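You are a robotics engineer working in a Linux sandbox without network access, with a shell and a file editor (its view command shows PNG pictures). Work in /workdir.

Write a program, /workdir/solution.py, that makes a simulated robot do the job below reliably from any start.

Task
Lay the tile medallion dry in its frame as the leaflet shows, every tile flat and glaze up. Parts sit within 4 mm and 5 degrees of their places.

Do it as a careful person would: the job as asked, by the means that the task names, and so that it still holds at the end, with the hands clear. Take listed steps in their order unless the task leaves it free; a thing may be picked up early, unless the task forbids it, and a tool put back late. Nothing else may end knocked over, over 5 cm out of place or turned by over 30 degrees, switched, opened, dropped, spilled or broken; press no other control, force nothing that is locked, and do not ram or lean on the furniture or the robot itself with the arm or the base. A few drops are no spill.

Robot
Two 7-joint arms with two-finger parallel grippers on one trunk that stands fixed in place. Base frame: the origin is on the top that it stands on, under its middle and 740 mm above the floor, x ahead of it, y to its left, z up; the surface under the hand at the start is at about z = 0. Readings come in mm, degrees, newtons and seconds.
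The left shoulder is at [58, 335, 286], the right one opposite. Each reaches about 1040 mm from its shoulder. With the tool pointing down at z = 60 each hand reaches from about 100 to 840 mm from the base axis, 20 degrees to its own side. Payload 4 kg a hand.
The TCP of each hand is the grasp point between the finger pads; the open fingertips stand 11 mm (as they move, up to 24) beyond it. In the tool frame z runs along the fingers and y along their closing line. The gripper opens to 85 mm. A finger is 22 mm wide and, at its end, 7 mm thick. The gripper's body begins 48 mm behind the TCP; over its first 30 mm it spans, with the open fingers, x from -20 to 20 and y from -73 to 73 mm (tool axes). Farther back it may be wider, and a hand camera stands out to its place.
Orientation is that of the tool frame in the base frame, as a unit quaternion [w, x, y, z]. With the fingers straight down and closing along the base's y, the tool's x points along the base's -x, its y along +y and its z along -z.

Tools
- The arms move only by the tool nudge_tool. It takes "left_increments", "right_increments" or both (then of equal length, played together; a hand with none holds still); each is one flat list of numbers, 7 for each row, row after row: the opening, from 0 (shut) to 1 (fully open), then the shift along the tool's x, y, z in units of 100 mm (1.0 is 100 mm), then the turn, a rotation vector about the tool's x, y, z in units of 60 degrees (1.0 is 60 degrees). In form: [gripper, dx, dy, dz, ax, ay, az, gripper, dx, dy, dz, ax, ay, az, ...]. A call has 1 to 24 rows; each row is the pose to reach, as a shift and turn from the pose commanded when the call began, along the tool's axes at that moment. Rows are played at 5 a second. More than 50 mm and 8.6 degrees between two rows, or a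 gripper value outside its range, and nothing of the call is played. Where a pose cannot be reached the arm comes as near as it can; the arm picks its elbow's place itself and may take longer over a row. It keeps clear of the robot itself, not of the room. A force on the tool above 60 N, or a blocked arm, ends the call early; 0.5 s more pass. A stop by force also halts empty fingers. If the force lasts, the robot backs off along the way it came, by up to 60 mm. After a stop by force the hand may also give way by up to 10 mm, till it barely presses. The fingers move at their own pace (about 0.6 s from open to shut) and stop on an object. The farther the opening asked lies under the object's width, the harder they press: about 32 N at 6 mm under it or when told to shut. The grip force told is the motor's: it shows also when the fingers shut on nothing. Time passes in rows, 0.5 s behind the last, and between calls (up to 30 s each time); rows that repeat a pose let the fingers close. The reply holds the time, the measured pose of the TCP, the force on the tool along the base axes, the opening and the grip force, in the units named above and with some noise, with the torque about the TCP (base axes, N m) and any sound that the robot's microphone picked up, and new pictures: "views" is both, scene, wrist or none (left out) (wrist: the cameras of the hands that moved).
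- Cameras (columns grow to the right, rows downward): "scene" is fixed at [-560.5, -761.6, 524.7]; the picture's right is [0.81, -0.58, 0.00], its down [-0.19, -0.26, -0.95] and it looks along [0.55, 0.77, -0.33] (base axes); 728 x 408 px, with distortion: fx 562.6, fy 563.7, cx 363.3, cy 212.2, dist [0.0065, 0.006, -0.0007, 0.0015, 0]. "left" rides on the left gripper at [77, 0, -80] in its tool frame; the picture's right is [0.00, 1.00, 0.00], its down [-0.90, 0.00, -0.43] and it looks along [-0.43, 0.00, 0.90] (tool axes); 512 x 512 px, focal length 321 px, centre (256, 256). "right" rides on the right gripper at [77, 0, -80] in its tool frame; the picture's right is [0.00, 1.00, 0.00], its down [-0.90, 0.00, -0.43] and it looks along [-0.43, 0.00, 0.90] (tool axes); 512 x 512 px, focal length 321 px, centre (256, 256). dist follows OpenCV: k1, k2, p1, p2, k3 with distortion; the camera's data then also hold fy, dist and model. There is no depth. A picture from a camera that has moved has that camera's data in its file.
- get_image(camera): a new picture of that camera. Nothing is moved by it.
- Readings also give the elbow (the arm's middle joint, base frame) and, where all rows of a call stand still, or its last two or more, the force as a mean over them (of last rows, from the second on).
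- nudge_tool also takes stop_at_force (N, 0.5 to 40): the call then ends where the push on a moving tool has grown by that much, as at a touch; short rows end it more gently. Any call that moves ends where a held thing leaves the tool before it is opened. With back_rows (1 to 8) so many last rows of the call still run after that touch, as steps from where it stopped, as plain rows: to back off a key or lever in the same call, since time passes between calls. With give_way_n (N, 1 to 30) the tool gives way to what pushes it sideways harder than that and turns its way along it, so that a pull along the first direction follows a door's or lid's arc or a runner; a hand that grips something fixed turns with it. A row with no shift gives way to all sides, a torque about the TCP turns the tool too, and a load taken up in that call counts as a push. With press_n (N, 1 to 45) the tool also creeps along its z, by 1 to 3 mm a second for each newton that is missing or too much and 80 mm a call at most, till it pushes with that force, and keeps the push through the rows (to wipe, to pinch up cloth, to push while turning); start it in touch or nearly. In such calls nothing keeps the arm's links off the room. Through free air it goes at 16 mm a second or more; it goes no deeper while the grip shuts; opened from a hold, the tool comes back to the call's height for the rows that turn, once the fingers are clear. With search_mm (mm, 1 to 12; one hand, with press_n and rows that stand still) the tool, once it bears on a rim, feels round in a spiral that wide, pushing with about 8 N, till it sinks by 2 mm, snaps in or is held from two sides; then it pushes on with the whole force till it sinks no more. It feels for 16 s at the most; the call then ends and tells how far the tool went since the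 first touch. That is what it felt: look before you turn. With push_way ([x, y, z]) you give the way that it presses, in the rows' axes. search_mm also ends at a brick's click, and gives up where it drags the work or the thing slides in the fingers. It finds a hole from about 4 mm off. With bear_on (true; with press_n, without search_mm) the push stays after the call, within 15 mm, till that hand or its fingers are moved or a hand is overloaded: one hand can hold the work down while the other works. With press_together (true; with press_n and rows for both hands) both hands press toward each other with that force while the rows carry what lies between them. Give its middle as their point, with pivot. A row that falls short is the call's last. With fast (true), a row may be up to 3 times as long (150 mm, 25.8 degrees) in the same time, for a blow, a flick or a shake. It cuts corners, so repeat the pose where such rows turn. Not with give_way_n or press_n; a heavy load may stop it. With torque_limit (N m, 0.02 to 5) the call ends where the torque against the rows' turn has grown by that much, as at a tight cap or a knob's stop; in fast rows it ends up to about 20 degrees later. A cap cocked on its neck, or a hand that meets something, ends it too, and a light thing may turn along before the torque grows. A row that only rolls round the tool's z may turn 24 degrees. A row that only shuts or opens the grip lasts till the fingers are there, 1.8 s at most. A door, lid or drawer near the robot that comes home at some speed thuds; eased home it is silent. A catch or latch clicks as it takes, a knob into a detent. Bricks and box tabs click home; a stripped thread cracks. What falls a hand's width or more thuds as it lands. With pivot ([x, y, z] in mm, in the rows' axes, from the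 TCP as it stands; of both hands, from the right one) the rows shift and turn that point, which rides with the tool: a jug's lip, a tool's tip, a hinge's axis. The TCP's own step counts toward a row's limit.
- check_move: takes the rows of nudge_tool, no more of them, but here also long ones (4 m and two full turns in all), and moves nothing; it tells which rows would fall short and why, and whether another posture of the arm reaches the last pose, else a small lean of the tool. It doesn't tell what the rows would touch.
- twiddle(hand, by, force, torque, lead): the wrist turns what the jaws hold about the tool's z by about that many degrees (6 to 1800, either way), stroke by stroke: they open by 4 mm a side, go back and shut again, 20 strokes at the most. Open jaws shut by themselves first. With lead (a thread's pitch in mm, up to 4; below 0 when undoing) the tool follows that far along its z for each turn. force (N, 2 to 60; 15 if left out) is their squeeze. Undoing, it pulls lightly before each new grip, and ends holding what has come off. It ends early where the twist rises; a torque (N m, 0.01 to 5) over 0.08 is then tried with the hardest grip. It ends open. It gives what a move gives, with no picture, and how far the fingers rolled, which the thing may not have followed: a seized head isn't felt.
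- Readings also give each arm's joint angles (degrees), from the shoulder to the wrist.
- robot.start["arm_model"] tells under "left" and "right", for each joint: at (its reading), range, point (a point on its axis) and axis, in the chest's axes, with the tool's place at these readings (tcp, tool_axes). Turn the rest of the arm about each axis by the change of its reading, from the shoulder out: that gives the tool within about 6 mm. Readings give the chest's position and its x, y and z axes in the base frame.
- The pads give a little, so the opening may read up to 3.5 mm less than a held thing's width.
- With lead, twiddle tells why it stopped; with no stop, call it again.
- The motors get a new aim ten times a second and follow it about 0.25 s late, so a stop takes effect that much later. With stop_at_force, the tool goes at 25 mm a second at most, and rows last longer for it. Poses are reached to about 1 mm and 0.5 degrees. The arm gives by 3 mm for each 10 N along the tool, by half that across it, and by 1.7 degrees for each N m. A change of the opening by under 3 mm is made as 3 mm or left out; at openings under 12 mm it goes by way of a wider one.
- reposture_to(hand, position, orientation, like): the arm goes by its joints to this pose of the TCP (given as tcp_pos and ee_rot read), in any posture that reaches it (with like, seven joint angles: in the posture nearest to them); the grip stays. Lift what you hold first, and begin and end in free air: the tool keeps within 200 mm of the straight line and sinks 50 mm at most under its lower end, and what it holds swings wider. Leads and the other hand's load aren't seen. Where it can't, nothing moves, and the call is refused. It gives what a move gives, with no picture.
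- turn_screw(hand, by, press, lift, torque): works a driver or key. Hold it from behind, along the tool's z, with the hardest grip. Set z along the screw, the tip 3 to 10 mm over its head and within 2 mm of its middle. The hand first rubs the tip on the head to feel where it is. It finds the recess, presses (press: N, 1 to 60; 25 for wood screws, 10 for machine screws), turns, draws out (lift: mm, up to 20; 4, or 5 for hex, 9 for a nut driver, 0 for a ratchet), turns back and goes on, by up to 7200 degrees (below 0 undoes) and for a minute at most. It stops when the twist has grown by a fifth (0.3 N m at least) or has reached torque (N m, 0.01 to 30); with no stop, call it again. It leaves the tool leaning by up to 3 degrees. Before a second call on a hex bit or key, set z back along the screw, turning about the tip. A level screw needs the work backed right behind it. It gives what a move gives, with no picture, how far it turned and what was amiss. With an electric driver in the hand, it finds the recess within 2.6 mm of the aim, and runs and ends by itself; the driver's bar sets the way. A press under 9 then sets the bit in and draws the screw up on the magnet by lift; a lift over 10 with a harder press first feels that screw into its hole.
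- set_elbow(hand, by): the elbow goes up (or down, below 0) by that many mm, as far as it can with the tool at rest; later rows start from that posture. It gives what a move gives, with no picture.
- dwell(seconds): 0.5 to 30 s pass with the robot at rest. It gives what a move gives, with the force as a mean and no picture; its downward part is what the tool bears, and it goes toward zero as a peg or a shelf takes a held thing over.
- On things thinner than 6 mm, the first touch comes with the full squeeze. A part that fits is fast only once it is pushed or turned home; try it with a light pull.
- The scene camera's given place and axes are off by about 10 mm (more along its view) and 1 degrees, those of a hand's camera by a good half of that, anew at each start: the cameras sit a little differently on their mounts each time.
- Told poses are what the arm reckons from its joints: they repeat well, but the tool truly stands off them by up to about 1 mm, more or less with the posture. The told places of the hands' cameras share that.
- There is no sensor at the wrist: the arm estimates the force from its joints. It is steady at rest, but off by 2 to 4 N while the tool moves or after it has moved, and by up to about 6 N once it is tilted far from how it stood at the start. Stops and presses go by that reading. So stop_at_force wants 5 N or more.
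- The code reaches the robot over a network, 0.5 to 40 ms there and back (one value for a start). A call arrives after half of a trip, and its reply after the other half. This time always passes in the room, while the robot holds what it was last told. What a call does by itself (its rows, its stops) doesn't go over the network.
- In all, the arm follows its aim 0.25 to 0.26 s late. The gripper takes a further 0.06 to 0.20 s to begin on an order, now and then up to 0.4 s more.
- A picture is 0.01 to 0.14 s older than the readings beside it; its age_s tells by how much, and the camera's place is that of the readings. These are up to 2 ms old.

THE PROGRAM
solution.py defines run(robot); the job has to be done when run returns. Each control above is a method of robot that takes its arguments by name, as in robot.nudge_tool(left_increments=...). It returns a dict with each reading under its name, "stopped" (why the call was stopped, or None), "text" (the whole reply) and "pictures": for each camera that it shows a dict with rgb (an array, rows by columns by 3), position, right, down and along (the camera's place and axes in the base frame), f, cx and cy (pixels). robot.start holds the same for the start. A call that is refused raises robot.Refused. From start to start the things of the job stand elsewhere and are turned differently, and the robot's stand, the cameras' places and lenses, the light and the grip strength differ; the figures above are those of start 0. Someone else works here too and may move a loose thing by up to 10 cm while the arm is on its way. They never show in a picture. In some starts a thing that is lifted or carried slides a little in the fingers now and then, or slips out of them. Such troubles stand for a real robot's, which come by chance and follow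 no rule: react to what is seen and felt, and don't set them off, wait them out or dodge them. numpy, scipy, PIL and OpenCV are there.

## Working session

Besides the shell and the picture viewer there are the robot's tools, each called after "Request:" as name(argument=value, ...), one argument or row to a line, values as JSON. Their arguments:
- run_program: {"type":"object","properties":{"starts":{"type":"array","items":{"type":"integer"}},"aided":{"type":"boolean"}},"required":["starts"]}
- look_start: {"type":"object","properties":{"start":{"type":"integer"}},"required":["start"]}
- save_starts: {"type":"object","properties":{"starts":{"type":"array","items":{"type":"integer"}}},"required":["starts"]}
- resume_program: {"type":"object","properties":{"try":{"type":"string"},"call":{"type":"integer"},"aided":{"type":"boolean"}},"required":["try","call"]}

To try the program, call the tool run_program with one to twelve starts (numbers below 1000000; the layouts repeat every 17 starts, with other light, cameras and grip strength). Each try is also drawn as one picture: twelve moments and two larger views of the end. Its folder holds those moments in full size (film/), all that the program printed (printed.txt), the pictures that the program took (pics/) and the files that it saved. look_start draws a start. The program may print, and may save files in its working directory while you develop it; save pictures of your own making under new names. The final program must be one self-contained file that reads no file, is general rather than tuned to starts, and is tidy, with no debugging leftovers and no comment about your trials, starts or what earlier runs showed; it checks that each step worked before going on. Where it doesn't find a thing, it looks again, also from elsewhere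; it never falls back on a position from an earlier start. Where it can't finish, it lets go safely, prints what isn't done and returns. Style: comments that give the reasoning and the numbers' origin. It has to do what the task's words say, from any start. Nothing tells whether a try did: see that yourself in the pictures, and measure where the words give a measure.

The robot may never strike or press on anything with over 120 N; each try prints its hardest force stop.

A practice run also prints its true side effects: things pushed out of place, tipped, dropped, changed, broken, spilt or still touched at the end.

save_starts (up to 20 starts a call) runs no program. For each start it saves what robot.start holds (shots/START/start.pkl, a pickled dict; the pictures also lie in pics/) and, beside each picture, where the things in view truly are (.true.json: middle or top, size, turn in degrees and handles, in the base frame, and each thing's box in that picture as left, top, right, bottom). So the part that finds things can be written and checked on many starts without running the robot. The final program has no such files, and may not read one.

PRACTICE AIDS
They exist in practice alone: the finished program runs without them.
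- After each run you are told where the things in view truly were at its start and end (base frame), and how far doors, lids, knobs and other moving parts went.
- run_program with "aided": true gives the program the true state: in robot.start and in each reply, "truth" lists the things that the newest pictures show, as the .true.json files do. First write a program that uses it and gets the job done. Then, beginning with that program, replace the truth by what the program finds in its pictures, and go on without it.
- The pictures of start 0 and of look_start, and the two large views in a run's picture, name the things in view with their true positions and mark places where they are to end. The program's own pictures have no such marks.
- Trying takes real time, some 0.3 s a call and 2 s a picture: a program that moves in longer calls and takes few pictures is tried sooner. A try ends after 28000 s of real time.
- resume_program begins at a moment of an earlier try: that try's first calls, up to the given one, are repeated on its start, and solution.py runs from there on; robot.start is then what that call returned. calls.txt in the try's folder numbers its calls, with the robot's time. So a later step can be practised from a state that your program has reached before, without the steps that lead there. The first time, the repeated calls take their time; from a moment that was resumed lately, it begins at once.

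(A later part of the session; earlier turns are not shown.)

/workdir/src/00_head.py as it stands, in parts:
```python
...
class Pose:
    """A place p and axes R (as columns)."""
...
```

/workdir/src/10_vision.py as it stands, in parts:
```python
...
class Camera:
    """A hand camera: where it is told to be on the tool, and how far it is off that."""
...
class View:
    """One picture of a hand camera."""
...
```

```bash
cd /workdir; cat src/20_arm.py; cat src/dev.py; cat ex4.py 2>/dev/null || cat src/ex4.py
```

```text
# ---------------------------------------------------------------------------------------------
# The arms
# ---------------------------------------------------------------------------------------------

FULL_OPENING = 85.0
# The force reading wanders by up to 4 N in motion; a touch has to stand out from that.
TOUCH_FORCE = 6.0

# Balls that cover a hand behind its fingers, as x, y, z and radius in the tool's axes: knuckles,
# palm, camera with its bracket, and the wrist up to its joint.
HAND_BALLS = np.array([
    (0, 48, -50, 22), (0, -48, -50, 22), (0, 0, -85, 42), (0, 0, -130, 42), (80, 0, -92, 30), (50, 0, -115, 25),
    (50, 0, -165, 35), (0, 0, -180, 42), (0, 0, -240, 45), (0, 0, -305, 52)], float)
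LINK_RADIUS = 48.0
# The mast between the arms: a foot of 100 mm across with a plate on it, and a pole that leans back.
MAST_BALLS = np.array([(0, 0, 20, 52), (0, 0, 65, 52), (-10, 0, 130, 30), (-25, 0, 200, 30),
                       (-45, 0, 290, 30), (-65, 0, 380, 30), (-85, 0, 470, 30)], float)


class Body:
    """The robot with its latest readings, and what its arms have to keep clear of."""

    def __init__(self, robot):
        self.robot = robot
        self.reading = dict(robot.start)
        self.leaflet = None
        self.table = None
        self.arms = {hand: Arm(self, hand) for hand in ("left", "right")}

    def call(self, control, **arguments):
        try:
            reply = getattr(self.robot, control)(**arguments)
        except self.robot.Refused as refusal:
            raise Trouble(f"{control} was refused: {refusal}")
        self.reading.update(reply)
        return reply

    def other(self, arm):
        return self.arms["left" if arm.hand == "right" else "right"]

    def clearance(self, points):
        """How far points are from the mast, the arms' pedestals and the leaflet."""
        gaps = [np.min(np.linalg.norm(points[..., None, :] - MAST_BALLS[:, :3], axis=-1) - MAST_BALLS[:, 3], -1)]
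        for arm in self.arms.values():
            off = points - arm.shoulder
            gaps.append(np.hypot(np.linalg.norm(off[..., :2], axis=-1), np.maximum(off[..., 2], 0)) - LINK_RADIUS)
        if self.leaflet is not None:
            x, y, z = np.moveaxis(self.leaflet.inverse()(points), -1, 0)
            lean = math.radians(LEAFLET_LEAN)
            before = np.maximum(x * math.cos(lean) + z * math.sin(lean), z - LEAFLET_HEIGHT)
            before = np.maximum(before, -LEAFLET_DEPTH - x)
            beside = np.abs(y) - LEAFLET_WIDTH / 2
            # 8 mm are taken off for the error of its measured place.
            gaps.append(np.hypot(np.maximum(before, 0), np.maximum(beside, 0)) - 8)
        return np.min(gaps, 0)


class Arm:
    """One arm: what it can reach with its elbow up, and how it gets there."""

    def __init__(self, body, hand):
        self.body, self.hand = body, hand
        start = body.robot.start
        model = start["arm_model"][hand]
        chest = Pose(start["chest position"], np.array(start["chest axes"]).T)
        joints = chest(model["point"])
        self.shoulder = np.array([joints[0, 0], joints[0, 1], joints[1, 2]])
        self.upper = np.linalg.norm(joints[3] - joints[1])
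        self.fore = np.linalg.norm(joints[5] - joints[3])
        self.wrist_to_tcp = np.linalg.norm(chest(model["tcp"]) - joints[5])
        self.sense = np.sign(model["axis"][0][2])  # joints 1, 3, 5 and 7 count mirrored on the two arms
        self.outward = np.sign(self.shoulder[1])
        self.aim = self.pose  # the commanded pose, from which rows are counted
        self.asked_opening = self.opening
        self.load = None  # the tile in the fingers, with its pose in the tool's axes
        self.camera = Camera(start["pictures"][hand], self.pose)

    @property
    def pose(self):
        w, x, y, z = self.body.reading[self.hand + "_ee_rot"]
        return Pose(self.body.reading[self.hand + "_tcp_pos"], Rotation.from_quat([x, y, z, w]).as_matrix())

    @property
    def opening(self):
        return self.body.reading[self.hand + "_opening"]

    def look(self):
        reply = self.body.call("get_image", camera=self.hand)
        return View(self.camera, reply["pictures"][self.hand], self.opening)

    # ----- what can be reached

    def heading(self, p):
        return math.degrees(math.atan2(p[1] - self.shoulder[1], p[0] - self.shoulder[0]))

    def posture(self, poses):
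        """Joint angles, elbows, wrists and reaches for tool poses, with the elbow straight up."""
        P, R = np.array([pose.p for pose in poses]), np.array([pose.R for pose in poses])
        along = R[:, :, 2]
        wrist = P - self.wrist_to_tcp * along
        span = wrist - self.shoulder
        reach, out = np.linalg.norm(span, axis=1), np.hypot(span[:, 0], span[:, 1])
        radial = span * [1, 1, 0] / out[:, None]
        bend = np.arccos(np.clip((reach ** 2 - self.upper ** 2 - self.fore ** 2) / (2 * self.upper * self.fore), -1, 1))
        lean = np.arctan2(out, span[:, 2]) - np.arctan2(self.fore * np.sin(bend), self.upper + self.fore * np.cos(bend))
        elbow = self.shoulder + self.upper * (radial * np.sin(lean)[:, None] + UP * np.cos(lean)[:, None])
        forearm = radial * np.sin(lean + bend)[:, None] + UP * np.cos(lean + bend)[:, None]
        hinge = np.cross(forearm, along)

        def about(axis, a, b):
            return np.arctan2(np.sum(np.cross(a, b) * axis, 1), np.sum(a * b, 1))

        angles = np.degrees(np.stack([
            self.sense * np.arctan2(span[:, 1], span[:, 0]), lean, 0 * lean, bend,
            -self.sense * about(forearm, np.cross(UP, radial), hinge),
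            np.arccos(np.clip(np.sum(forearm * along, 1), -1, 1)),
            -self.sense * about(along, -hinge, R[:, :, 1])], 1))
        return angles, elbow, wrist, reach

    def strain(self, poses, passing=False, load=None):
        """For each tool pose 0 if it is easy, more near a limit, and infinity if it cannot be had.

        Poses that are only passed through may come a little nearer to the limits.
        """
        angles, elbow, wrist, reach = self.posture(poses)
        P, R = np.array([pose.p for pose in poses]), np.array([pose.R for pose in poses])
        hand = P[:, None] + np.einsum("nij,kj->nki", R, HAND_BALLS[:, :3])
        forearm = wrist[:, None] + (elbow - wrist)[:, None] * np.linspace(0.2, 0.8, 4)[:, None]
        small = box_corners((-11, 11), (-45, 45), (-10,))
        if load is not None:
            small = np.vstack([small, load.corners(), load.pose.p])
        small = P[:, None] + np.einsum("nij,kj->nki", R, small)
        gap = np.min([np.min(self.body.clearance(hand) - HAND_BALLS[:, 3], 1),
                      np.min(self.body.clearance(forearm), 1) - LINK_RADIUS,
                      np.min(self.body.clearance(small), 1),
                      np.min(hand[..., 2] - HAND_BALLS[:, 3], 1) - RIM], 0)
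        # Joint 4 ends at a reach of 243 mm and the arm is straight at 735 mm. Near its limits, and
        # from about 140 degrees of joint 7 on, the arm swings its elbow aside by itself.
        give = 1.0 if passing else 0.0
        roll = np.abs(angles[:, 6])
        possible = ((reach > 264 - 6 * give) & (reach < 722 + 5 * give) & (gap > 6 - 5 * give)
                    & (roll < 160 + 8 * give) & (np.abs(angles[:, 0]) < 160) & (np.abs(angles[:, 4]) < 160)
                    & (angles[:, 5] > 20 - 8 * give) & (angles[:, 5] < 110 + 4 * give)
                    & (np.linalg.norm((wrist - self.shoulder)[:, :2], axis=1) > 100))
        strain = (ramp(reach, 310, 264) ** 2 + ramp(reach, 680, 722) ** 2 + 2 * ramp(roll, 105, 160) ** 2
                  + 2 * ramp(gap, 35, 6) ** 2 + ramp(angles[:, 5], 35, 20))
        if self.body.table is not None:  # beyond the table's edge there may be a wall
            strain += 2 * np.any(~self.body.table.holds(hand) & (hand[..., 0] > self.shoulder[0]), 1)
        return np.where(possible, strain, math.inf)

    def route(self, start, goal, load=None):
        """Tool poses from start to goal, round the shoulder and as low as can be, or None."""
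        ends = np.array([[self.heading(pose.p), np.linalg.norm((pose.p - self.shoulder)[:2]), pose.p[2],
                          *pose.tool_angles] for pose in (start, goal)])
        # Of the ways round that lead to the goal's yaw, only one keeps joint 7 within its range.
        roll = -self.sense * np.diff(self.posture([start, goal])[0][:, 6])[0]
        sweep = ends[1, 0] - ends[0, 0] - roll
        ends[1, 3] = ends[0, 3] + sweep + wrap(ends[1, 3] - ends[0, 3] - sweep)
        detours = itertools.product((0, 60, 160, 300), (0, 50, -50, 110, -110, 180, -220))
        for rise, bulge in sorted(detours, key=lambda detour: 4 * detour[0] + abs(detour[1])):
            s = np.linspace(0, 1, 121)[:, None]
            track = ends[0] + s * (ends[1] - ends[0])
            track[:, 1:3] += np.minimum(1, 1.4 * np.sin(np.pi * s)) * [bulge, rise]
            heading = np.radians(track[:, 0])
            P = np.c_[self.shoulder[:2] + track[:, 1:2] * np.c_[np.cos(heading), np.sin(heading)], track[:, 2]]
            R = Rotation.from_euler("ZYX", track[:, 3:], degrees=True).as_matrix() @ FINGERS_DOWN
            poses = [Pose(*pair) for pair in zip(P, R)]
            if (np.isfinite(self.strain(poses[3:], True, load)).all()
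                    and np.abs(np.diff(self.posture(poses)[0], axis=0)).max() < 20):
                return poses
        return None

    # ----- moving

    def rows(self, poses, opening):
        rows = []
        for pose in poses:
            step = self.aim.inverse() * pose
            turn = Rotation.from_matrix(step.R).as_rotvec(degrees=True)
            rows += [min(opening / FULL_OPENING, 1.0), *step.p / 100, *turn / 60]
        return {self.hand + "_increments": [float(value) for value in rows]}

    def follow(self, track, stride=30.0, **options):
        """Move through the poses of track in rows of about stride mm. Returns why it stopped, or None."""
        track = [self.aim] + list(track)
        lengths = [max(np.linalg.norm(b.p - a.p) / stride, angle_between(a, b) / 6.5, 1e-6)
                   for a, b in zip(track, track[1:])]
        marks = np.r_[0, np.cumsum(lengths)]
        poses = []
        for mark in np.linspace(0, marks[-1], math.ceil(marks[-1]) + 1)[1:]:
            i = min(np.searchsorted(marks, mark) - 1, len(lengths) - 1)
            step = track[i].inverse() * track[i + 1]
            x = np.r_[step.p, Rotation.from_matrix(step.R).as_rotvec(degrees=True)]
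            poses.append(track[i].varied(x * (mark - marks[i]) / lengths[i]))
        # The last pose is repeated so that the arm has settled when it is read. Calls are kept to
        # 20 rows, which is well short of half a turn.
        poses.append(poses[-1])
        for first in range(0, len(poses), 20):
            part = poses[first:first + 20]
            reply = self.body.call("nudge_tool", **self.rows(part, self.asked_opening), **options)
            self.aim, now = part[-1], self.pose
            if reply["stopped"]:
                nearest = min(part, key=lambda pose: np.linalg.norm(pose.p - now.p) + 3 * angle_between(pose, now))
                self.aim = Pose(now.p, nearest.R if angle_between(nearest, now) < 1 else now.R)
                return reply["stopped"]
            missed = np.linalg.norm(now.p - self.aim.p), angle_between(now, self.aim)
            if missed[0] > 8 or missed[1] > 4:
                self.aim = now
                raise Trouble(f"the {self.hand} arm fell {missed[0]:.0f} mm and {missed[1]:.0f} degrees short")
        return None

    def move(self, *track, stride=30.0):
        """Move through free air, where any stop is trouble."""
        stopped = self.follow(track, stride)
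        now = self.pose
        if not stopped and (np.linalg.norm(now.p - self.aim.p) > 1.8 or angle_between(now, self.aim) > 1.0):
            self.aim = now  # the reckoned aim has drifted from the robot's own
            stopped = self.follow(track[-1:], stride)
        if stopped:
            raise Trouble(f"the {self.hand} arm was stopped: {stopped}")

    def rise(self, by):
        self.move(self.aim.shifted(UP * by), stride=12.0)

    def feel(self, goal):
        """Move straight toward goal until something is touched; tells whether it was."""
        return bool(self.follow([goal], 4.0, stop_at_force=TOUCH_FORCE))

    def set_fingers(self, opening):
        """Open or shut, with a second of rest: 0.6 s for the way and up to 0.6 s of delay."""
        self.asked_opening = max(opening, 0.0)
        self.body.call("nudge_tool", **self.rows([self.aim] * 5, self.asked_opening))

    def falls_short(self, track):
        """Whether the robot's own check, which knows its body best, objects to a track."""
        return "would fall short" in self.body.call("check_move", **self.rows(track, self.asked_opening))["text"]

    def swing(self, goal):
        """Go to a pose by the joints, ending with the elbow up. The hand may stray on the way."""
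        x, y, z, w = Rotation.from_matrix(goal.R).as_quat()
        reply = self.body.call("reposture_to", hand=self.hand, position=[float(c) for c in goal.p],
                               orientation=[float(c) for c in (w, x, y, z)],
                               like=[float(angle) for angle in self.posture([goal])[0][0]])
        self.aim = self.pose if reply["stopped"] else goal
        if reply["stopped"]:
            raise Trouble(f"the {self.hand} arm was stopped: {reply['stopped']}")

    def overlook(self, heading, radius, pitch):
        """A pose well above the leaflet, with the camera outward; heading counts to the arm's own side."""
        heading *= self.outward
        return Pose.tool(self.shoulder * [1, 1, 0] + turned(heading) @ [radius, 0, 420.0], heading + 180, pitch)

    @property
    def rest(self):
        return self.overlook(40, 300, 0)

    def elbow_astray(self):
        return np.linalg.norm(self.posture([self.pose])[1][0] - self.body.reading[self.hand + "_elbow"]) > 90

    def park(self):
        if np.linalg.norm(self.aim.p - self.rest.p) < 5 and not self.elbow_astray():
            return
        track = None if self.elbow_astray() else self.route(self.aim, self.rest, self.load)
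        if track:
            self.move(*track, stride=40.0)
            return
        # Back out along the fingers and go up, out of the way of all that a swing might meet.
        start = self.aim.varied([0, 0, -40, 0, 0, 0]) if self.aim.p[2] < 150 else self.aim
        inward = (self.shoulder - start.p) * [1, 1, 0]
        inward *= max(0.0, 1 - 520 / np.linalg.norm(inward))
        self.move(start, start.shifted(inward).at_height(max(start.p[2], 400.0)))
        self.swing(self.rest)

    def travel(self, goal):
        """Go to a pose in free air, with the other arm out of the way."""
        self.body.other(self).park()
        if self.load is None and self.elbow_astray():
            self.park()
        track = self.route(self.aim, goal, self.load)
        if track is None and self.load is None:
            self.park()
            track = self.route(self.aim, goal)
        if track is None:
            raise Trouble(f"the {self.hand} arm has no way to {goal.p.round()}")
        self.move(*track, stride=40.0 if self.load is None else 25.0)



# ----- development harness (not part of the final program)
import pickle, time, sys
class Watchdog(BaseException): pass
class Spy:
    def __init__(s, robot, maxcalls=1500, maxtime=1500):
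        s._r=robot; s.start=robot.start; s.Refused=robot.Refused; s.n=0; s.t0=time.time(); s.mc=maxcalls; s.mt=maxtime
        s.f=open('out.txt','w'); s.truth=None; s.clock=0
    def log(s,*a):
        print(f'[{s.n} {s.clock:.0f}s]',*a,file=s.f,flush=True)
    def __getattr__(s,name):
        fn=getattr(s._r,name)
        def g(**k):
            s.n+=1
            if s.n>s.mc or time.time()-s.t0>s.mt: raise Watchdog('watchdog')
            r=fn(**k); s.truth=r.get('truth',s.truth); s.clock=r.get('clock',s.clock)
            for key in r:
                if any(w in key for w in ('reach','sound','short','hear')): s.log('   reply:',key,str(r[key])[:150])
            if r.get('stopped') and 'as much as was asked' not in r['stopped']: s.log('   stopped:',r['stopped'][:200])
            return r
        return g
np.set_printoptions(suppress=True,precision=2,linewidth=170)
VIEWS=[]
def keep(tag,view,**extra):
    VIEWS.append(dict(tag=tag,raw=view.raw.astype(np.uint8),told=(view.told.p,view.told.R),mount=(view.camera.mount.p,view.camera.mount.R),error=view.camera.error.copy(),table=view.camera.table_rgb,opening=view.opening,cal=view.camera.calibrated,**extra))
def dump(): pickle.dump(VIEWS,open('views.pkl','wb'))
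def frame_views(arm, frame):
    poses=[]
    for roll, pitches in ((-115, (0, 12, 25)), (-60, (28, 15, 0)), (0, (0, 12, 28)), (60, (28, 15, 0)), (115, (0, 12, 25))):
        ch=[]
        for pitch in pitches:
            for distance, less in itertools.product((300, 350), (1.0, 0.75, 0.5)):
                tool = Pose.tool([0, 0, 0], arm.heading(frame.p) + 180 + roll*less, pitch)
                camera = tool * arm.camera.mount
                ray = camera.R @ [0, -0.2, 1]
                ch.append(tool.shifted(frame.p + UP*RIM - distance*ray - camera.p))
        cost = arm.strain(ch) + 0.05*np.arange(len(ch))
        if np.isfinite(cost.min()): poses.append(ch[int(np.argmin(cost))])
    return poses
def run(robot):
    robot=Spy(robot,600,600); log=robot.log
    try: go(robot,log)
    finally: dump()
def go(robot,log):
    body=Body(robot); V={}
    for arm in body.arms.values(): arm.move(arm.aim.at_height(400))
    for arm in body.arms.values(): arm.swing(arm.rest)
    for h,arm in body.arms.items():
        V[h]=[]
        for a in [(50,330,12),(-8,600,25),(-5,330,5),(-55,320,0)]:
            arm.swing(arm.overlook(*a)); V[h].append(arm.look())
        arm.swing(arm.rest); arm.camera.balance(V[h])
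        for v in V[h]: v.refresh()
    A=V['left']+V['right']; frame=find_frame(A)
    TR=robot.start['truth']; Lf=[t for t in TR if t['name']=='leaflet'][0]
    body.leaflet=Pose.level(*Lf['centre'][:2],0,Lf['yaw']-90).varied([96.5,0,0,0,0,0])
    F={}
    for h in ('right','left'):
        arm=body.arms[h]; vs=[]
        for p in frame_views(arm,frame):
            arm.travel(p); vs.append(arm.look()); log(p.p,p.tool_angles,body.reading[h+'_joint angles'],arm.elbow_astray())
        fr=calibrate(arm.camera,vs,frame)
        for v in vs: v.refresh(); keep('cal',v,hand=h)
        F[h]=fr=turn_to_top(fr,vs); log(h,arm.camera.error,fr.p,fr.yaw)
    def touch(p,yaw,o,name):
        arm.travel(Pose.tool([p[0],p[1],70],yaw)); arm.set_fingers(o); arm.move(arm.aim.at_height(p[2]+tip_reach(o)+8))
        t=arm.feel(arm.aim.shifted(-UP*14)); log('touch',name,o,arm.opening,t,arm.pose.p,'tipz',round(arm.pose.p[2]-tip_reach(o),2),body.reading[h+'_force']); arm.move(arm.aim.at_height(70))
    for o in (0,13,29,49,55,65,85): touch([330,450,0],180,o,'table')
    touch(fr([0,0,12]),180,0,'floor'); touch(fr([0,100,22]),180,0,'rim'); touch(fr([100,0,22]),180,0,'rim')
    b=Pose.tool([380,250,70],200); arm.travel(b)
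    for ax,st in ((0,.25),(1,.25),(5,.1)):
        o=[]
        for i in (0,0,1,2,3,4,5,6,5,4,3,2,1,0):
            x=np.zeros(6); x[ax]=i*st; arm.follow([b.varied(x)]); e=b.inverse()*arm.pose
            o.append(np.r_[x[ax],e.p,Rotation.from_matrix(e.R).as_rotvec(degrees=True)])
        log('fine',ax,'\n',np.array(o).T)
    def tr(kind,p): return min([t for t in robot.truth if kind in t['name']],key=lambda t:np.linalg.norm(np.array(t['centre'])-p))
    # cream tile, 5 mm deep
    for kind,xy,yaw,tgt,tyaw,tipz in (('cream',(416,578),200,fr([-50,25,0]),fr.yaw+270,5),('pencil',(457,373),293,fr([7,82,0]),fr.yaw,11)):
        w=SIZES[kind].width; H=SIZES[kind].height
        arm.travel(Pose.tool([*xy,90],yaw)); arm.set_fingers(w+16); keep(kind+' look',arm.look())
        arm.move(arm.aim.at_height(35)); arm.feel(arm.aim.at_height(10)); z0=arm.pose.p[2]-tip_reach(w+16); log('table',z0)
        arm.move(arm.aim.at_height(z0+tipz+tip_reach(w))); keep(kind+' around',arm.look())
        arm.set_fingers(w-8 if w>20 else 0); keep(kind+' held',arm.look()); log(arm.opening,arm.pose.p)
        arm.rise(35); keep(kind+' lifted',arm.look()); log(arm.opening,tr(kind,arm.pose.p))
        if kind=='cream': tgt=fr([20,30,0])
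        arm.travel(Pose.tool([*tgt[:2],arm.aim.p[2]],tyaw)); arm.move(arm.aim.at_height(25+tipz+tip_reach(w))); keep(kind+' hover',arm.look()); log(arm.opening,tr(kind,arm.pose.p))
        if kind=='cream': arm.move(arm.aim.at_height(18+tipz+tip_reach(w)))
        else: log(arm.feel(arm.aim.shifted(-UP*20)),arm.pose.p)
        keep(kind+' low',arm.look()); log(tr(kind,arm.pose.p))
        arm.set_fingers(w+6); keep(kind+' released',arm.look()); log(tr(kind,arm.pose.p)); arm.rise(45)
        if kind=='cream':
            for o,depth,mv in ((0,1.5,[-5,0,0,0,0,0]),(25,2.5,[0,5,0,0,0,0]),(25,2.5,[0,0,0,0,0,8])):
                arm.set_fingers(o); arm.move(arm.aim.at_height(28+tip_reach(o))); arm.feel(arm.aim.shifted(-UP*10)); log('top',arm.pose.p[2]-tip_reach(o))
                arm.follow([arm.aim.shifted(-UP*depth)]); log(body.reading[h+'_force']); arm.follow([arm.aim.varied(mv)],2); log(body.reading[h+'_force']); arm.rise(30); keep('dragged',arm.look()); log(mv,tr(kind,arm.pose.p))
    arm.park()
```

```bash
cd /workdir; cat runs/008_start17/out.txt | cut -c1-260; cat t_survey.py; cat mont.py mont2.py; ls runs/008_start17 runs/008_start17/pics | head -70; cat shots/0/pics/000_scene.true.json | head -c 1800
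```

```text
[25 54s] [305.74 260.18 238.55] [160.94   0.     0.  ] [61.4, 51.7, -19.0, 40.3, 14.8, 89.5, -92.6] False
[27 56s] [205.28 246.46 212.18] [-172.81   28.      0.  ] [83.6, 40.6, -11.9, 73.0, 38.7, 69.6, -100.2] False
[29 59s] [307.68 257.76 238.55] [-112.81    0.      0.  ] [56.3, 53.8, -35.9, 40.7, 28.1, 91.1, -11.7] False
[31 62s] [371.08 177.81 212.18] [-52.81  28.     0.  ] [16.1, 56.0, -65.8, 71.6, 26.3, 64.8, 56.9] True
[36 77s] [310.22 259.53 238.55] [-26.56   0.     0.  ] [55.7, 55.3, -40.3, 38.8, 32.3, 93.2, 73.7] False
[36 77s] right [-1.63 -5.19 -4.    0.26  0.38 -1.34] [310.36 258.85   0.  ] -88.35329566213079
[41 91s] [308.8  262.53 238.84] [77.97  0.    0.  ] [-5.3, -1.5, -19.7, 121.7, -0.6, 59.6, 88.0] False
[43 93s] [293.84 316.94 230.77] [104.22  15.     0.  ] [-19.3, -5.2, -1.9, 129.1, -18.0, 58.1, 103.0] False
[45 96s] [305.53 260.96 238.84] [164.22   0.     0.  ] [-20.0, -1.9, -33.8, 121.7, -1.3, 59.7, 2.7] False
[47 99s] [265.77 219.27 230.77] [-135.78   15.      0.  ] [-34.7, -15.4, -65.6, 127.8, 0.4, 54.5, -75.1] True
[51 107s] [306.88 257.6  238.84] [-109.53    0.      0.  ] [-15.4, -1.3, -30.4, 121.4, -0.8, 59.9, -84.8] False
[51 107s] left [-2.9  -6.01 11.56 -0.34  0.31  0.07] [309.29 259.33   0.  ] -90.69847517227491
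[55 115s] touch table 0 0.0 True [329.5 450.3  24.2] tipz 0.21 [2.5, 0.1, -0.9]
[60 121s] touch table 13 12.7 True [330.6 449.9  24.5] tipz 0.32 [0.4, -0.7, 0.4]
[65 128s] touch table 29 28.9 True [330.  450.3  24. ] tipz 0.56 [3.1, -0.2, -0.4]
[70 134s] touch table 49 48.8 True [330.  449.4  21.4] tipz 0.46 [2.8, -0.5, 0.9]
[75 141s] touch table 55 54.7 True [329.4 449.9  20.2] tipz 0.38 [1.5, 0.3, 1.0]
[80 147s] touch table 65 64.8 True [329.7 450.3  17.8] tipz 0.27 [3.7, -0.9, 0.8]
[85 153s] touch table 85 85.1 True [330.5 450.4  11.3] tipz 0.26 [0.3, -0.1, 1.0]
[90 161s] touch floor 0 0.0 True [310.  258.5  36.1] tipz 12.11 [3.3, 0.8, 1.5]
[95 167s] touch rim 0 0.0 True [409.1 258.4  44.1] tipz 20.11 [2.5, -0.4, 1.1]
[100 174s] touch rim 0 0.0 True [308.1 159.1  44.1] tipz 20.11 [1.9, 0.4, -0.3]
[116 189s] fine 0 
 [[ 0.    0.    0.25  0.5   0.75  1.    1.25  1.5   1.25  1.    0.75  0.5   0.25  0.  ]
 [ 0.51  0.42  0.42  0.42  0.42  0.42  1.57  1.57  1.57  1.54  0.49  0.49  0.49  0.49]
 [-0.24 -0.27 -0.27 -0.27 -0.27 -0.27 -0.81 -0.81 -0.81 -0.72 -0.46 -0.46 -0.46 -0.46]
 [ 0.1   0.1   0.1   0.1   0.1   0.1   0.3   0.3   0.3   0.3   0.3   0.3   0.3   0.3 ]
 [-0.21 -0.21 -0.21 -0.21 -0.21 -0.21 -0.21 -0.21 -0.21 -0.21 -0.21 -0.21 -0.21 -0.21]
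 [-0.15 -0.15 -0.15 -0.15 -0.15 -0.15 -0.15 -0.15 -0.15 -0.15 -0.15 -0.15 -0.15 -0.15]
 [ 0.08  0.08  0.08  0.08  0.08  0.08  0.08  0.08  0.08  0.08  0.08  0.08  0.08  0.08]]
[130 202s] fine 1 
 [[ 0.    0.    0.25  0.5   0.75  1.    1.25  1.5   1.25  1.    0.75  0.5   0.25  0.  ]
 [ 0.49  0.49  0.49  0.49 -0.33 -0.33 -0.33 -0.33 -0.33 -0.33 -0.33 -0.33 -0.56 -0.6 ]
 [-0.46 -0.46 -0.46 -0.46  0.62  0.62  0.62  0.62  0.62  0.62  0.62  0.62 -0.21 -0.11]
 [ 0.3   0.3   0.3   0.3   0.3   0.3   0.3   0.3   0.3   0.3   0.3   0.3   0.2   0.2 ]
 [-0.21 -0.21 -0.21 -0.21 -0.21 -0.21 -0.21 -0.21 -0.21 -0.21 -0.21 -0.21 -0.21 -0.21]
 [-0.15 -0.15 -0.15 -0.15 -0.15 -0.15 -0.15 -0.15 -0.15 -0.15 -0.15 -0.15 -0.15 -0.15]
 [ 0.08  0.08  0.08  0.08  0.08  0.08  0.08  0.08  0.08  0.08  0.08  0.08  0.08  0.08]]
[144 215s] fine 5 
 [[ 0.    0.    0.1   0.2   0.3   0.4   0.5   0.6   0.5   0.4   0.3   0.2   0.1   0.  ]
 [-0.6  -0.6  -0.6  -0.6  -0.6  -0.6  -0.03 -0.03 -0.03 -0.03 -0.03 -0.03 -0.03 -0.03]
 [-0.11 -0.11 -0.11 -0.11 -0.11 -0.11 -0.22 -0.22 -0.22 -0.22 -0.22 -0.22 -0.22 -0.22]
 [ 0.2   0.2   0.2   0.2   0.2   0.2   0.2   0.1   0.2   0.2   0.2   0.2   0.2   0.2 ]
 [-0.21 -0.21 -0.21 -0.21 -0.21 -0.21 -0.21 -0.21 -0.21 -0.21 -0.19 -0.19 -0.19 -0.19]
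 [-0.15 -0.15 -0.15 -0.15 -0.15 -0.15 -0.15 -0.15 -0.15 -0.15 -0.27 -0.27 -0.27 -0.27]
 [ 0.08  0.08  0.08  0.08  0.08  0.08  0.55  0.55  0.55  0.55  0.08  0.08  0.08  0.08]]
[149 223s] table 0.5731774807461463
[153 226s] 48.8 [415.3 578.1  26.1]
[155 227s] 48.8 {'name': 'cream wall tile', 'centre': [416.0, 579.0, 40.0], 'size': [99.0, 49.0, 10.0], 'yaw': 20.0, 'tilt': 0, 'foot_top_z': [35.0, 45.0]}
[158 231s] 48.8 {'name': 'cream wall tile', 'centre': [341.0, 239.0, 31.0], 'size': [99.0, 49.0, 10.0], 'yaw': -1.0, 'tilt': 0, 'foot_top_z': [26.0, 36.0]}
[160 232s] {'name': 'cream wall tile', 'centre': [340.0, 240.0, 24.0], 'size': [99.0, 49.0, 10.0], 'yaw': -1.0, 'tilt': 0, 'foot_top_z': [19.0, 29.0]}
[162 234s] {'name': 'cream wall tile', 'centre': [341.0, 240.0, 17.0], 'size': [99.0, 49.0, 10.0], 'yaw': 0.0, 'tilt': 0, 'foot_top_z': [12.0, 22.0]}
[166 240s] top 22.108696284493007
[167 240s] [-0.1, -1.1, 1.8]
[168 242s] [4.7, 0.0, 2.9]
[170 243s] [-5, 0, 0, 0, 0, 0] {'name': 'cream wall tile', 'centre': [337.0, 239.0, 17.0], 'size': [99.0, 49.0, 10.0], 'yaw': -1.0, 'tilt': 0, 'foot_top_z': [12.0, 22.0]}
[173 247s] top 22.370595501046708
[174 248s] [-0.6, -1.0, 5.8]
[175 250s] [-0.4, 3.2, 8.4]
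[177 251s] [0, 5, 0, 0, 0, 0] {'name': 'cream wall tile', 'centre': [337.0, 237.0, 17.0], 'size': [99.0, 49.0, 10.0], 'yaw': -1.0, 'tilt': 0, 'foot_top_z': [12.0, 22.0]}
[180 255s] top 22.270595501046706
[181 256s] [2.2, -1.1, 6.2]
[182 257s] [2.0, -1.8, 6.5]
[184 258s] [0, 0, 0, 0, 0, 8] {'name': 'cream wall tile', 'centre': [337.0, 237.0, 17.0], 'size': [99.0, 49.0, 10.0], 'yaw': -1.0, 'tilt': 0, 'foot_top_z': [12.0, 22.0]}
[189 267s] table 0.4568569368572355
[193 270s] 12.7 [456.8 373.3  35.5]
[195 271s] 12.7 {'name': 'brown pencil tile', 'centre': [457.0, 373.0, 45.0], 'size': [163.0, 13.0, 20.0], 'yaw': -67.0, 'tilt': 0, 'foot_top_z': [35.0, 55.0]}
[198 274s] 12.7 {'name': 'brown pencil tile', 'centre': [391.0, 250.0, 35.0], 'size': [163.0, 13.0, 20.0], 'yaw': -90.0, 'tilt': 0, 'foot_top_z': [25.0, 45.0]}
[199 275s] True [391.3 251.2  57.6]
[200 275s] {'name': 'brown pencil tile', 'centre': [391.0, 250.0, 32.0], 'size': [163.0, 13.0, 20.0], 'yaw': -90.0, 'tilt': 0, 'foot_top_z': [22.0, 42.0]}
[202 276s] {'name': 'brown pencil tile', 'centre': [392.0, 250.0, 31.0], 'size': [163.0, 13.0, 20.0], 'yaw': -90.0, 'tilt': 13, 'foot_top_z': [19.0, 42.0]}
import pickle,glob,json,time,sys
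exec(open('src/00_head.py').read()+open('src/10_vision.py').read())
np.set_printoptions(suppress=True,precision=1,linewidth=150)
def qR(q): return Rotation.from_quat([q[1],q[2],q[3],q[0]]).as_matrix()
maps=[]
for f in sorted(glob.glob('runs/00[67]_*/log.pkl')):
    st=int(f.split('start')[1].split('/')[0]); t0=time.time()
    T=json.load(open(f'shots/{st%17}/pics/000_scene.true.json'))['things']
    cams={};V={'left':[],'right':[]}
    for tag,h,last,r in pickle.load(open(f,'rb')):
        p=r['pictures'][h]
        if h not in cams: cams[h]=Camera(p,Pose(last[h+'_tcp_pos'],qR(last[h+'_ee_rot'])))
        V[h].append(View(cams[h],p,85))
    for h in V: cams[h].balance(V[h])
    A=V['left']+V['right']
    for v in A: v.refresh()
    fr=find_frame(A)
    Lf=[t for t in T if t['name']=='leaflet'][0]
    for k in range(4):
        if abs(wrap(fr.yaw+90*k-Lf['yaw']))<45: fr=fr.varied([0,0,0,0,0,90*k]); break
    g,tb=map_table(A); lf=find_leaflet(g,tb,fr)
    tl=Pose.level(*Lf['centre'][:2],0,Lf['yaw']-90).varied([96.5,0,0,0,0,0])
    e=tl.inverse()*lf if lf else None
    G=work_area(2.)
    top=cv2.morphologyEx((tb>.5).astype(np.uint8),cv2.MORPH_CLOSE,cv2.getStructuringElement(cv2.MORPH_ELLIPSE,(21,21)))
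    allowed=cv2.resize(top,G.xy.shape[1::-1])*(plan_distance(G.points(0),fr,220,220)>2)
    D=[t for v in A for t in find_tiles(v,G,allowed)]
    s=''
    for t in T:
        if t['name']=='leaflet': continue
        k=[k for k in SIZES if k in t['name']][0]
        m=[d for d in D if d.kind==k and np.linalg.norm(d.pose.p[:2]-t['centre'][:2])<30]; D=[d for d in D if d not in m]
        if m: b=max(m,key=lambda d:d.score); s+=f" {k[0]}{len(m)}:{b.score:.2f}/{np.linalg.norm(b.pose.p[:2]-t['centre'][:2]):.0f}/{wrap(b.pose.yaw-t['yaw'],90 if k=='star' else 180):.0f}"
        else: s+=f' MISSING {k} {t["centre"]}'
    print(st,fr.p[:2],round(fr.yaw),'leaf',e and (e.p[:2],round(e.yaw)),s,[(d.kind,d.pose.p[:2],round(d.score,2)) for d in D],round(time.time()-t0,1))
    maps.append(cv2.resize((tb*200+top*50).astype(np.uint8),None,fx=.8,fy=.8))
while len(maps)%7: maps.append(maps[0]*0)
cv2.imwrite('v/a.png',np.vstack([np.hstack(maps[i:i+7]) for i in range(0,len(maps),7)]))
import pickle, numpy as np, cv2, json
for g in range(0,17,4):
    rows=[]
    for s in range(g,min(g+4,17)):
        d=pickle.load(open(f'shots/{s}/start.pkl','rb'))
        P=d['pictures']
        sc=np.zeros((512,728,3),np.uint8); a=P['scene']['rgb']; a=cv2.resize(a,(728,int(a.shape[0]*728/a.shape[1])))[:512]; sc[:a.shape[0]]=a
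        r=np.hstack([sc,P['right']['rgb'],P['left']['rgb']]).copy()
        cv2.putText(r,str(s),(10,490),0,1.5,(255,255,0),2)
        rows.append(r)
    cv2.imwrite(f'v/m{g}.png',np.vstack(rows)[...,::-1])
for s in range(17):
    d=pickle.load(open(f'shots/{s}/start.pkl','rb'))
    print(s,d['left_tcp_pos'],d['right_tcp_pos'],d['chest position'],d['pictures']['left']['f'],d['pictures']['right']['f'],d['pictures']['left']['rgb'].shape, d['pictures']['left'].keys())
    T=json.load(open(f'shots/{s}/pics/000_scene.true.json'))['things']
    for t in sorted(T,key=lambda t:t['name']): print('   ',t['name'],t['centre'],t['size'],t['yaw'],t['tilt'])
import pickle, numpy as np, cv2, json
from scipy.spatial.transform import Rotation as Rot
ims=[]
for s in range(8,17):
    d=pickle.load(open(f'shots/{s}/start.pkl','rb'))
    a=d['pictures']['scene']['rgb'].copy()
    a=cv2.resize(a,(600,336))
    cv2.putText(a,str(s),(10,320),0,1.2,(255,255,0),2)
    ims.append(a)
cv2.imwrite('v/sc.png',np.vstack([np.hstack(ims[i:i+3]) for i in (0,3,6)])[...,::-1])
for s in range(17):
    d=pickle.load(open(f'shots/{s}/start.pkl','rb'))
    for h in ('left','right'):
        q=d[h+'_ee_rot']; R=Rot.from_quat([q[1],q[2],q[3],q[0]]).as_matrix()
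        p=d['pictures'][h]
        print(s,h,np.round(R.T@(p['position']-np.array(d[h+'_tcp_pos'])),1),np.round(R.T@p['along'],3),np.round(R.T@p['right'],3),q,d[h+'_joint angles'])
    print('   ',d['pictures']['scene']['position'],d['pictures']['scene']['f'],d['pictures']['scene']['rgb'].shape, d['arm_model']['left']['point'][0])
runs/008_start17:
calls.txt
film
film.png
out.txt
pics
printed.txt
solution.py
views.pkl

runs/008_start17/pics:
000_left.json
000_left.png
000_right.json
000_right.png
000_scene.json
000_scene.png
008_left.json
008_left.png
010_left.json
010_left.png
013_left.json
013_left.png
015_left.json
015_left.png
019_right.json
019_right.png
022_right.json
022_right.png
024_right.json
024_right.png
026_right.json
026_right.png
032_right.json
032_right.png
034_right.json
034_right.png
037_right.json
037_right.png
039_right.json
039_right.png
046_right.json
046_right.png
053_left.json
053_left.png
055_left.json
055_left.png
058_left.json
058_left.png
060_left.json
060_left.png
065_left.json
065_left.png
174_left.json
174_left.png
178_left.json
178_left.png
180_left.json
180_left.png
183_left.json
183_left.png
186_left.json
186_left.png
188_left.json
188_left.png
190_left.json
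190_left.png
199_left.json
199_left.png
206_left.json
{"time_s": 0.0, "things": [{"name": "blue star tile", "centre": [311.0, -186.0, 5.0], "size": [49.0, 49.0, 10.0], "yaw": 105.0, "tilt": 0, "foot_top_z": [0.0, 10.0]}, {"name": "green wall tile", "centre": [191.0, 485.0, 5.0], "size": [99.0, 49.0, 10.0], "yaw": 28.0, "tilt": 0, "foot_top_z": [0.0, 10.0], "box": [329, 216, 340, 227]}, {"name": "brown pencil tile", "centre": [457.0, 373.0, 10.0], "size": [163.0, 13.0, 20.0], "yaw": -67.0, "tilt": 0, "foot_top_z": [0.0, 20.0], "box": [397, 206, 452, 221]}, {"name": "cream wall tile", "centre": [372.0, 90.0, 5.0], "size": [99.0, 49.0, 10.0], "yaw": -131.0, "tilt": 0, "foot_top_z": [0.0, 10.0], "box": [465, 242, 490, 262]}, {"name": "brown pencil tile", "centre": [165.0, 645.0, 10.0], "size": [163.0, 13.0, 20.0], "yaw": -162.0, "tilt": 0, "foot_top_z": [0.0, 20.0], "box": [265, 206, 289, 221]}, {"name": "green wall tile", "centre": [214.0, 34.0, 5.0], "size": [99.0, 49.0, 10.0], "yaw": -10.0, "tilt": 0, "foot_top_z": [0.0, 10.0], "box": [419, 267, 471, 289]}, {"name": "brown pencil tile", "centre": [363.0, -27.0, 10.0], "size": [163.0, 13.0, 20.0], "yaw": -178.0, "tilt": 0, "foot_top_z": [0.0, 20.0], "box": [487, 261, 518, 281]}, {"name": "cream wall tile", "centre": [416.0, 578.0, 5.0], "size": [99.0, 49.0, 10.0], "yaw": 20.0, "tilt": 0, "foot_top_z": [0.0, 10.0], "box": [365, 194, 384, 207]}, {"name": "brown pencil tile", "centre": [97.0, -135.0, 10.0], "size": [163.0, 13.0, 20.0], "yaw": -132.0, "tilt": 0, "foot_top_z": [0.0, 20.0], "box": [457, 299, 470, 354]}, {"name": "leaflet", "centre": [666.0, 228.0, 133.0], "size": [420.0, 193.0, 265.0], "yaw": -90.0, "tilt": 0, "foot_top_z": [0.0, 265.0], "box": [437, 110, 578, 231]}]}
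```

View /workdir/start0/pics/000_scene.png

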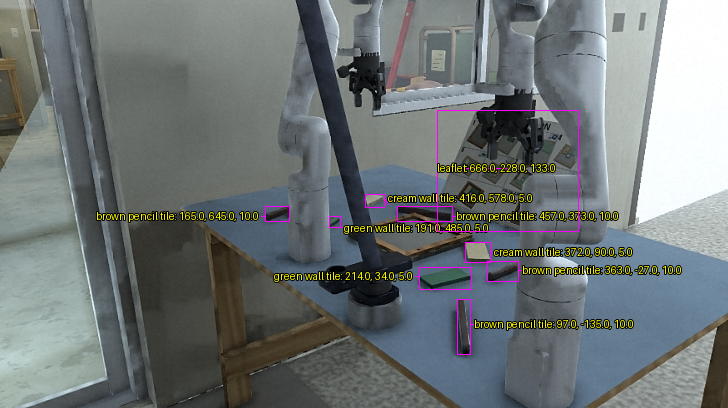

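```bash
cd /workdir; cat > lib.py <<'E'
import pickle,glob,json,time,sys
exec(open('/workdir/src/00_head.py').read()+open('/workdir/src/10_vision.py').read())
np.set_printoptions(suppress=True,precision=2,linewidth=170)
def load_view(d,error=None):
    cam=Camera.__new__(Camera); cam.mount=Pose(*d['mount']); cam.error=d['error'].copy() if error is None else error; cam.calibrated=d['cal']; cam.table_rgb=d['table']
    told=Pose(*d['told'])
    pic=dict(rgb=d['raw'],position=told.p,right=told.R[:,0],down=told.R[:,1],along=told.R[:,2],f=d.get('f',321.0),cx=256,cy=256)
    return View(cam,pic,d['opening'])
def sheet(ims,n,name):
    ims=list(ims)
    while len(ims)%n: ims.append(ims[0]*0)
    cv2.imwrite(name,np.vstack([np.hstack(ims[i:i+n]) for i in range(0,len(ims),n)])[...,::-1])
def label(im,t):
    im=np.ascontiguousarray(im); cv2.putText(im,str(t),(5,18),0,.55,(255,255,0),2); return im
E
cat runs/008_start17/pics/174_left.json; python3 -c "
exec(open('lib.py').read())
D=pickle.load(open('runs/008_start17/views.pkl','rb'))
ims=[]
for d in D[10:]:
    v=load_view(d); im=d['raw'].copy()
    c,_=cv2.findContours(1-v.open,cv2.RETR_LIST,cv2.CHAIN_APPROX_NONE); cv2.drawContours(im,c,-1,(255,0,0),1)
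    ims.append(label(im,d['tag']))
print(len(ims))
sheet(ims[:9],3,'v/a.png'); sheet(ims[9:],3,'v/b.png')
"
```

```text
{"position": [487.8, 605.5, 168.5], "right": [0.3416, -0.9399, 0.0043], "down": [-0.8474, -0.306, 0.4339], "along": [-0.4065, -0.1519, -0.901], "f": 321.0, "cx": 256.0, "cy": 256.0, "age_s": 0.114}17
```

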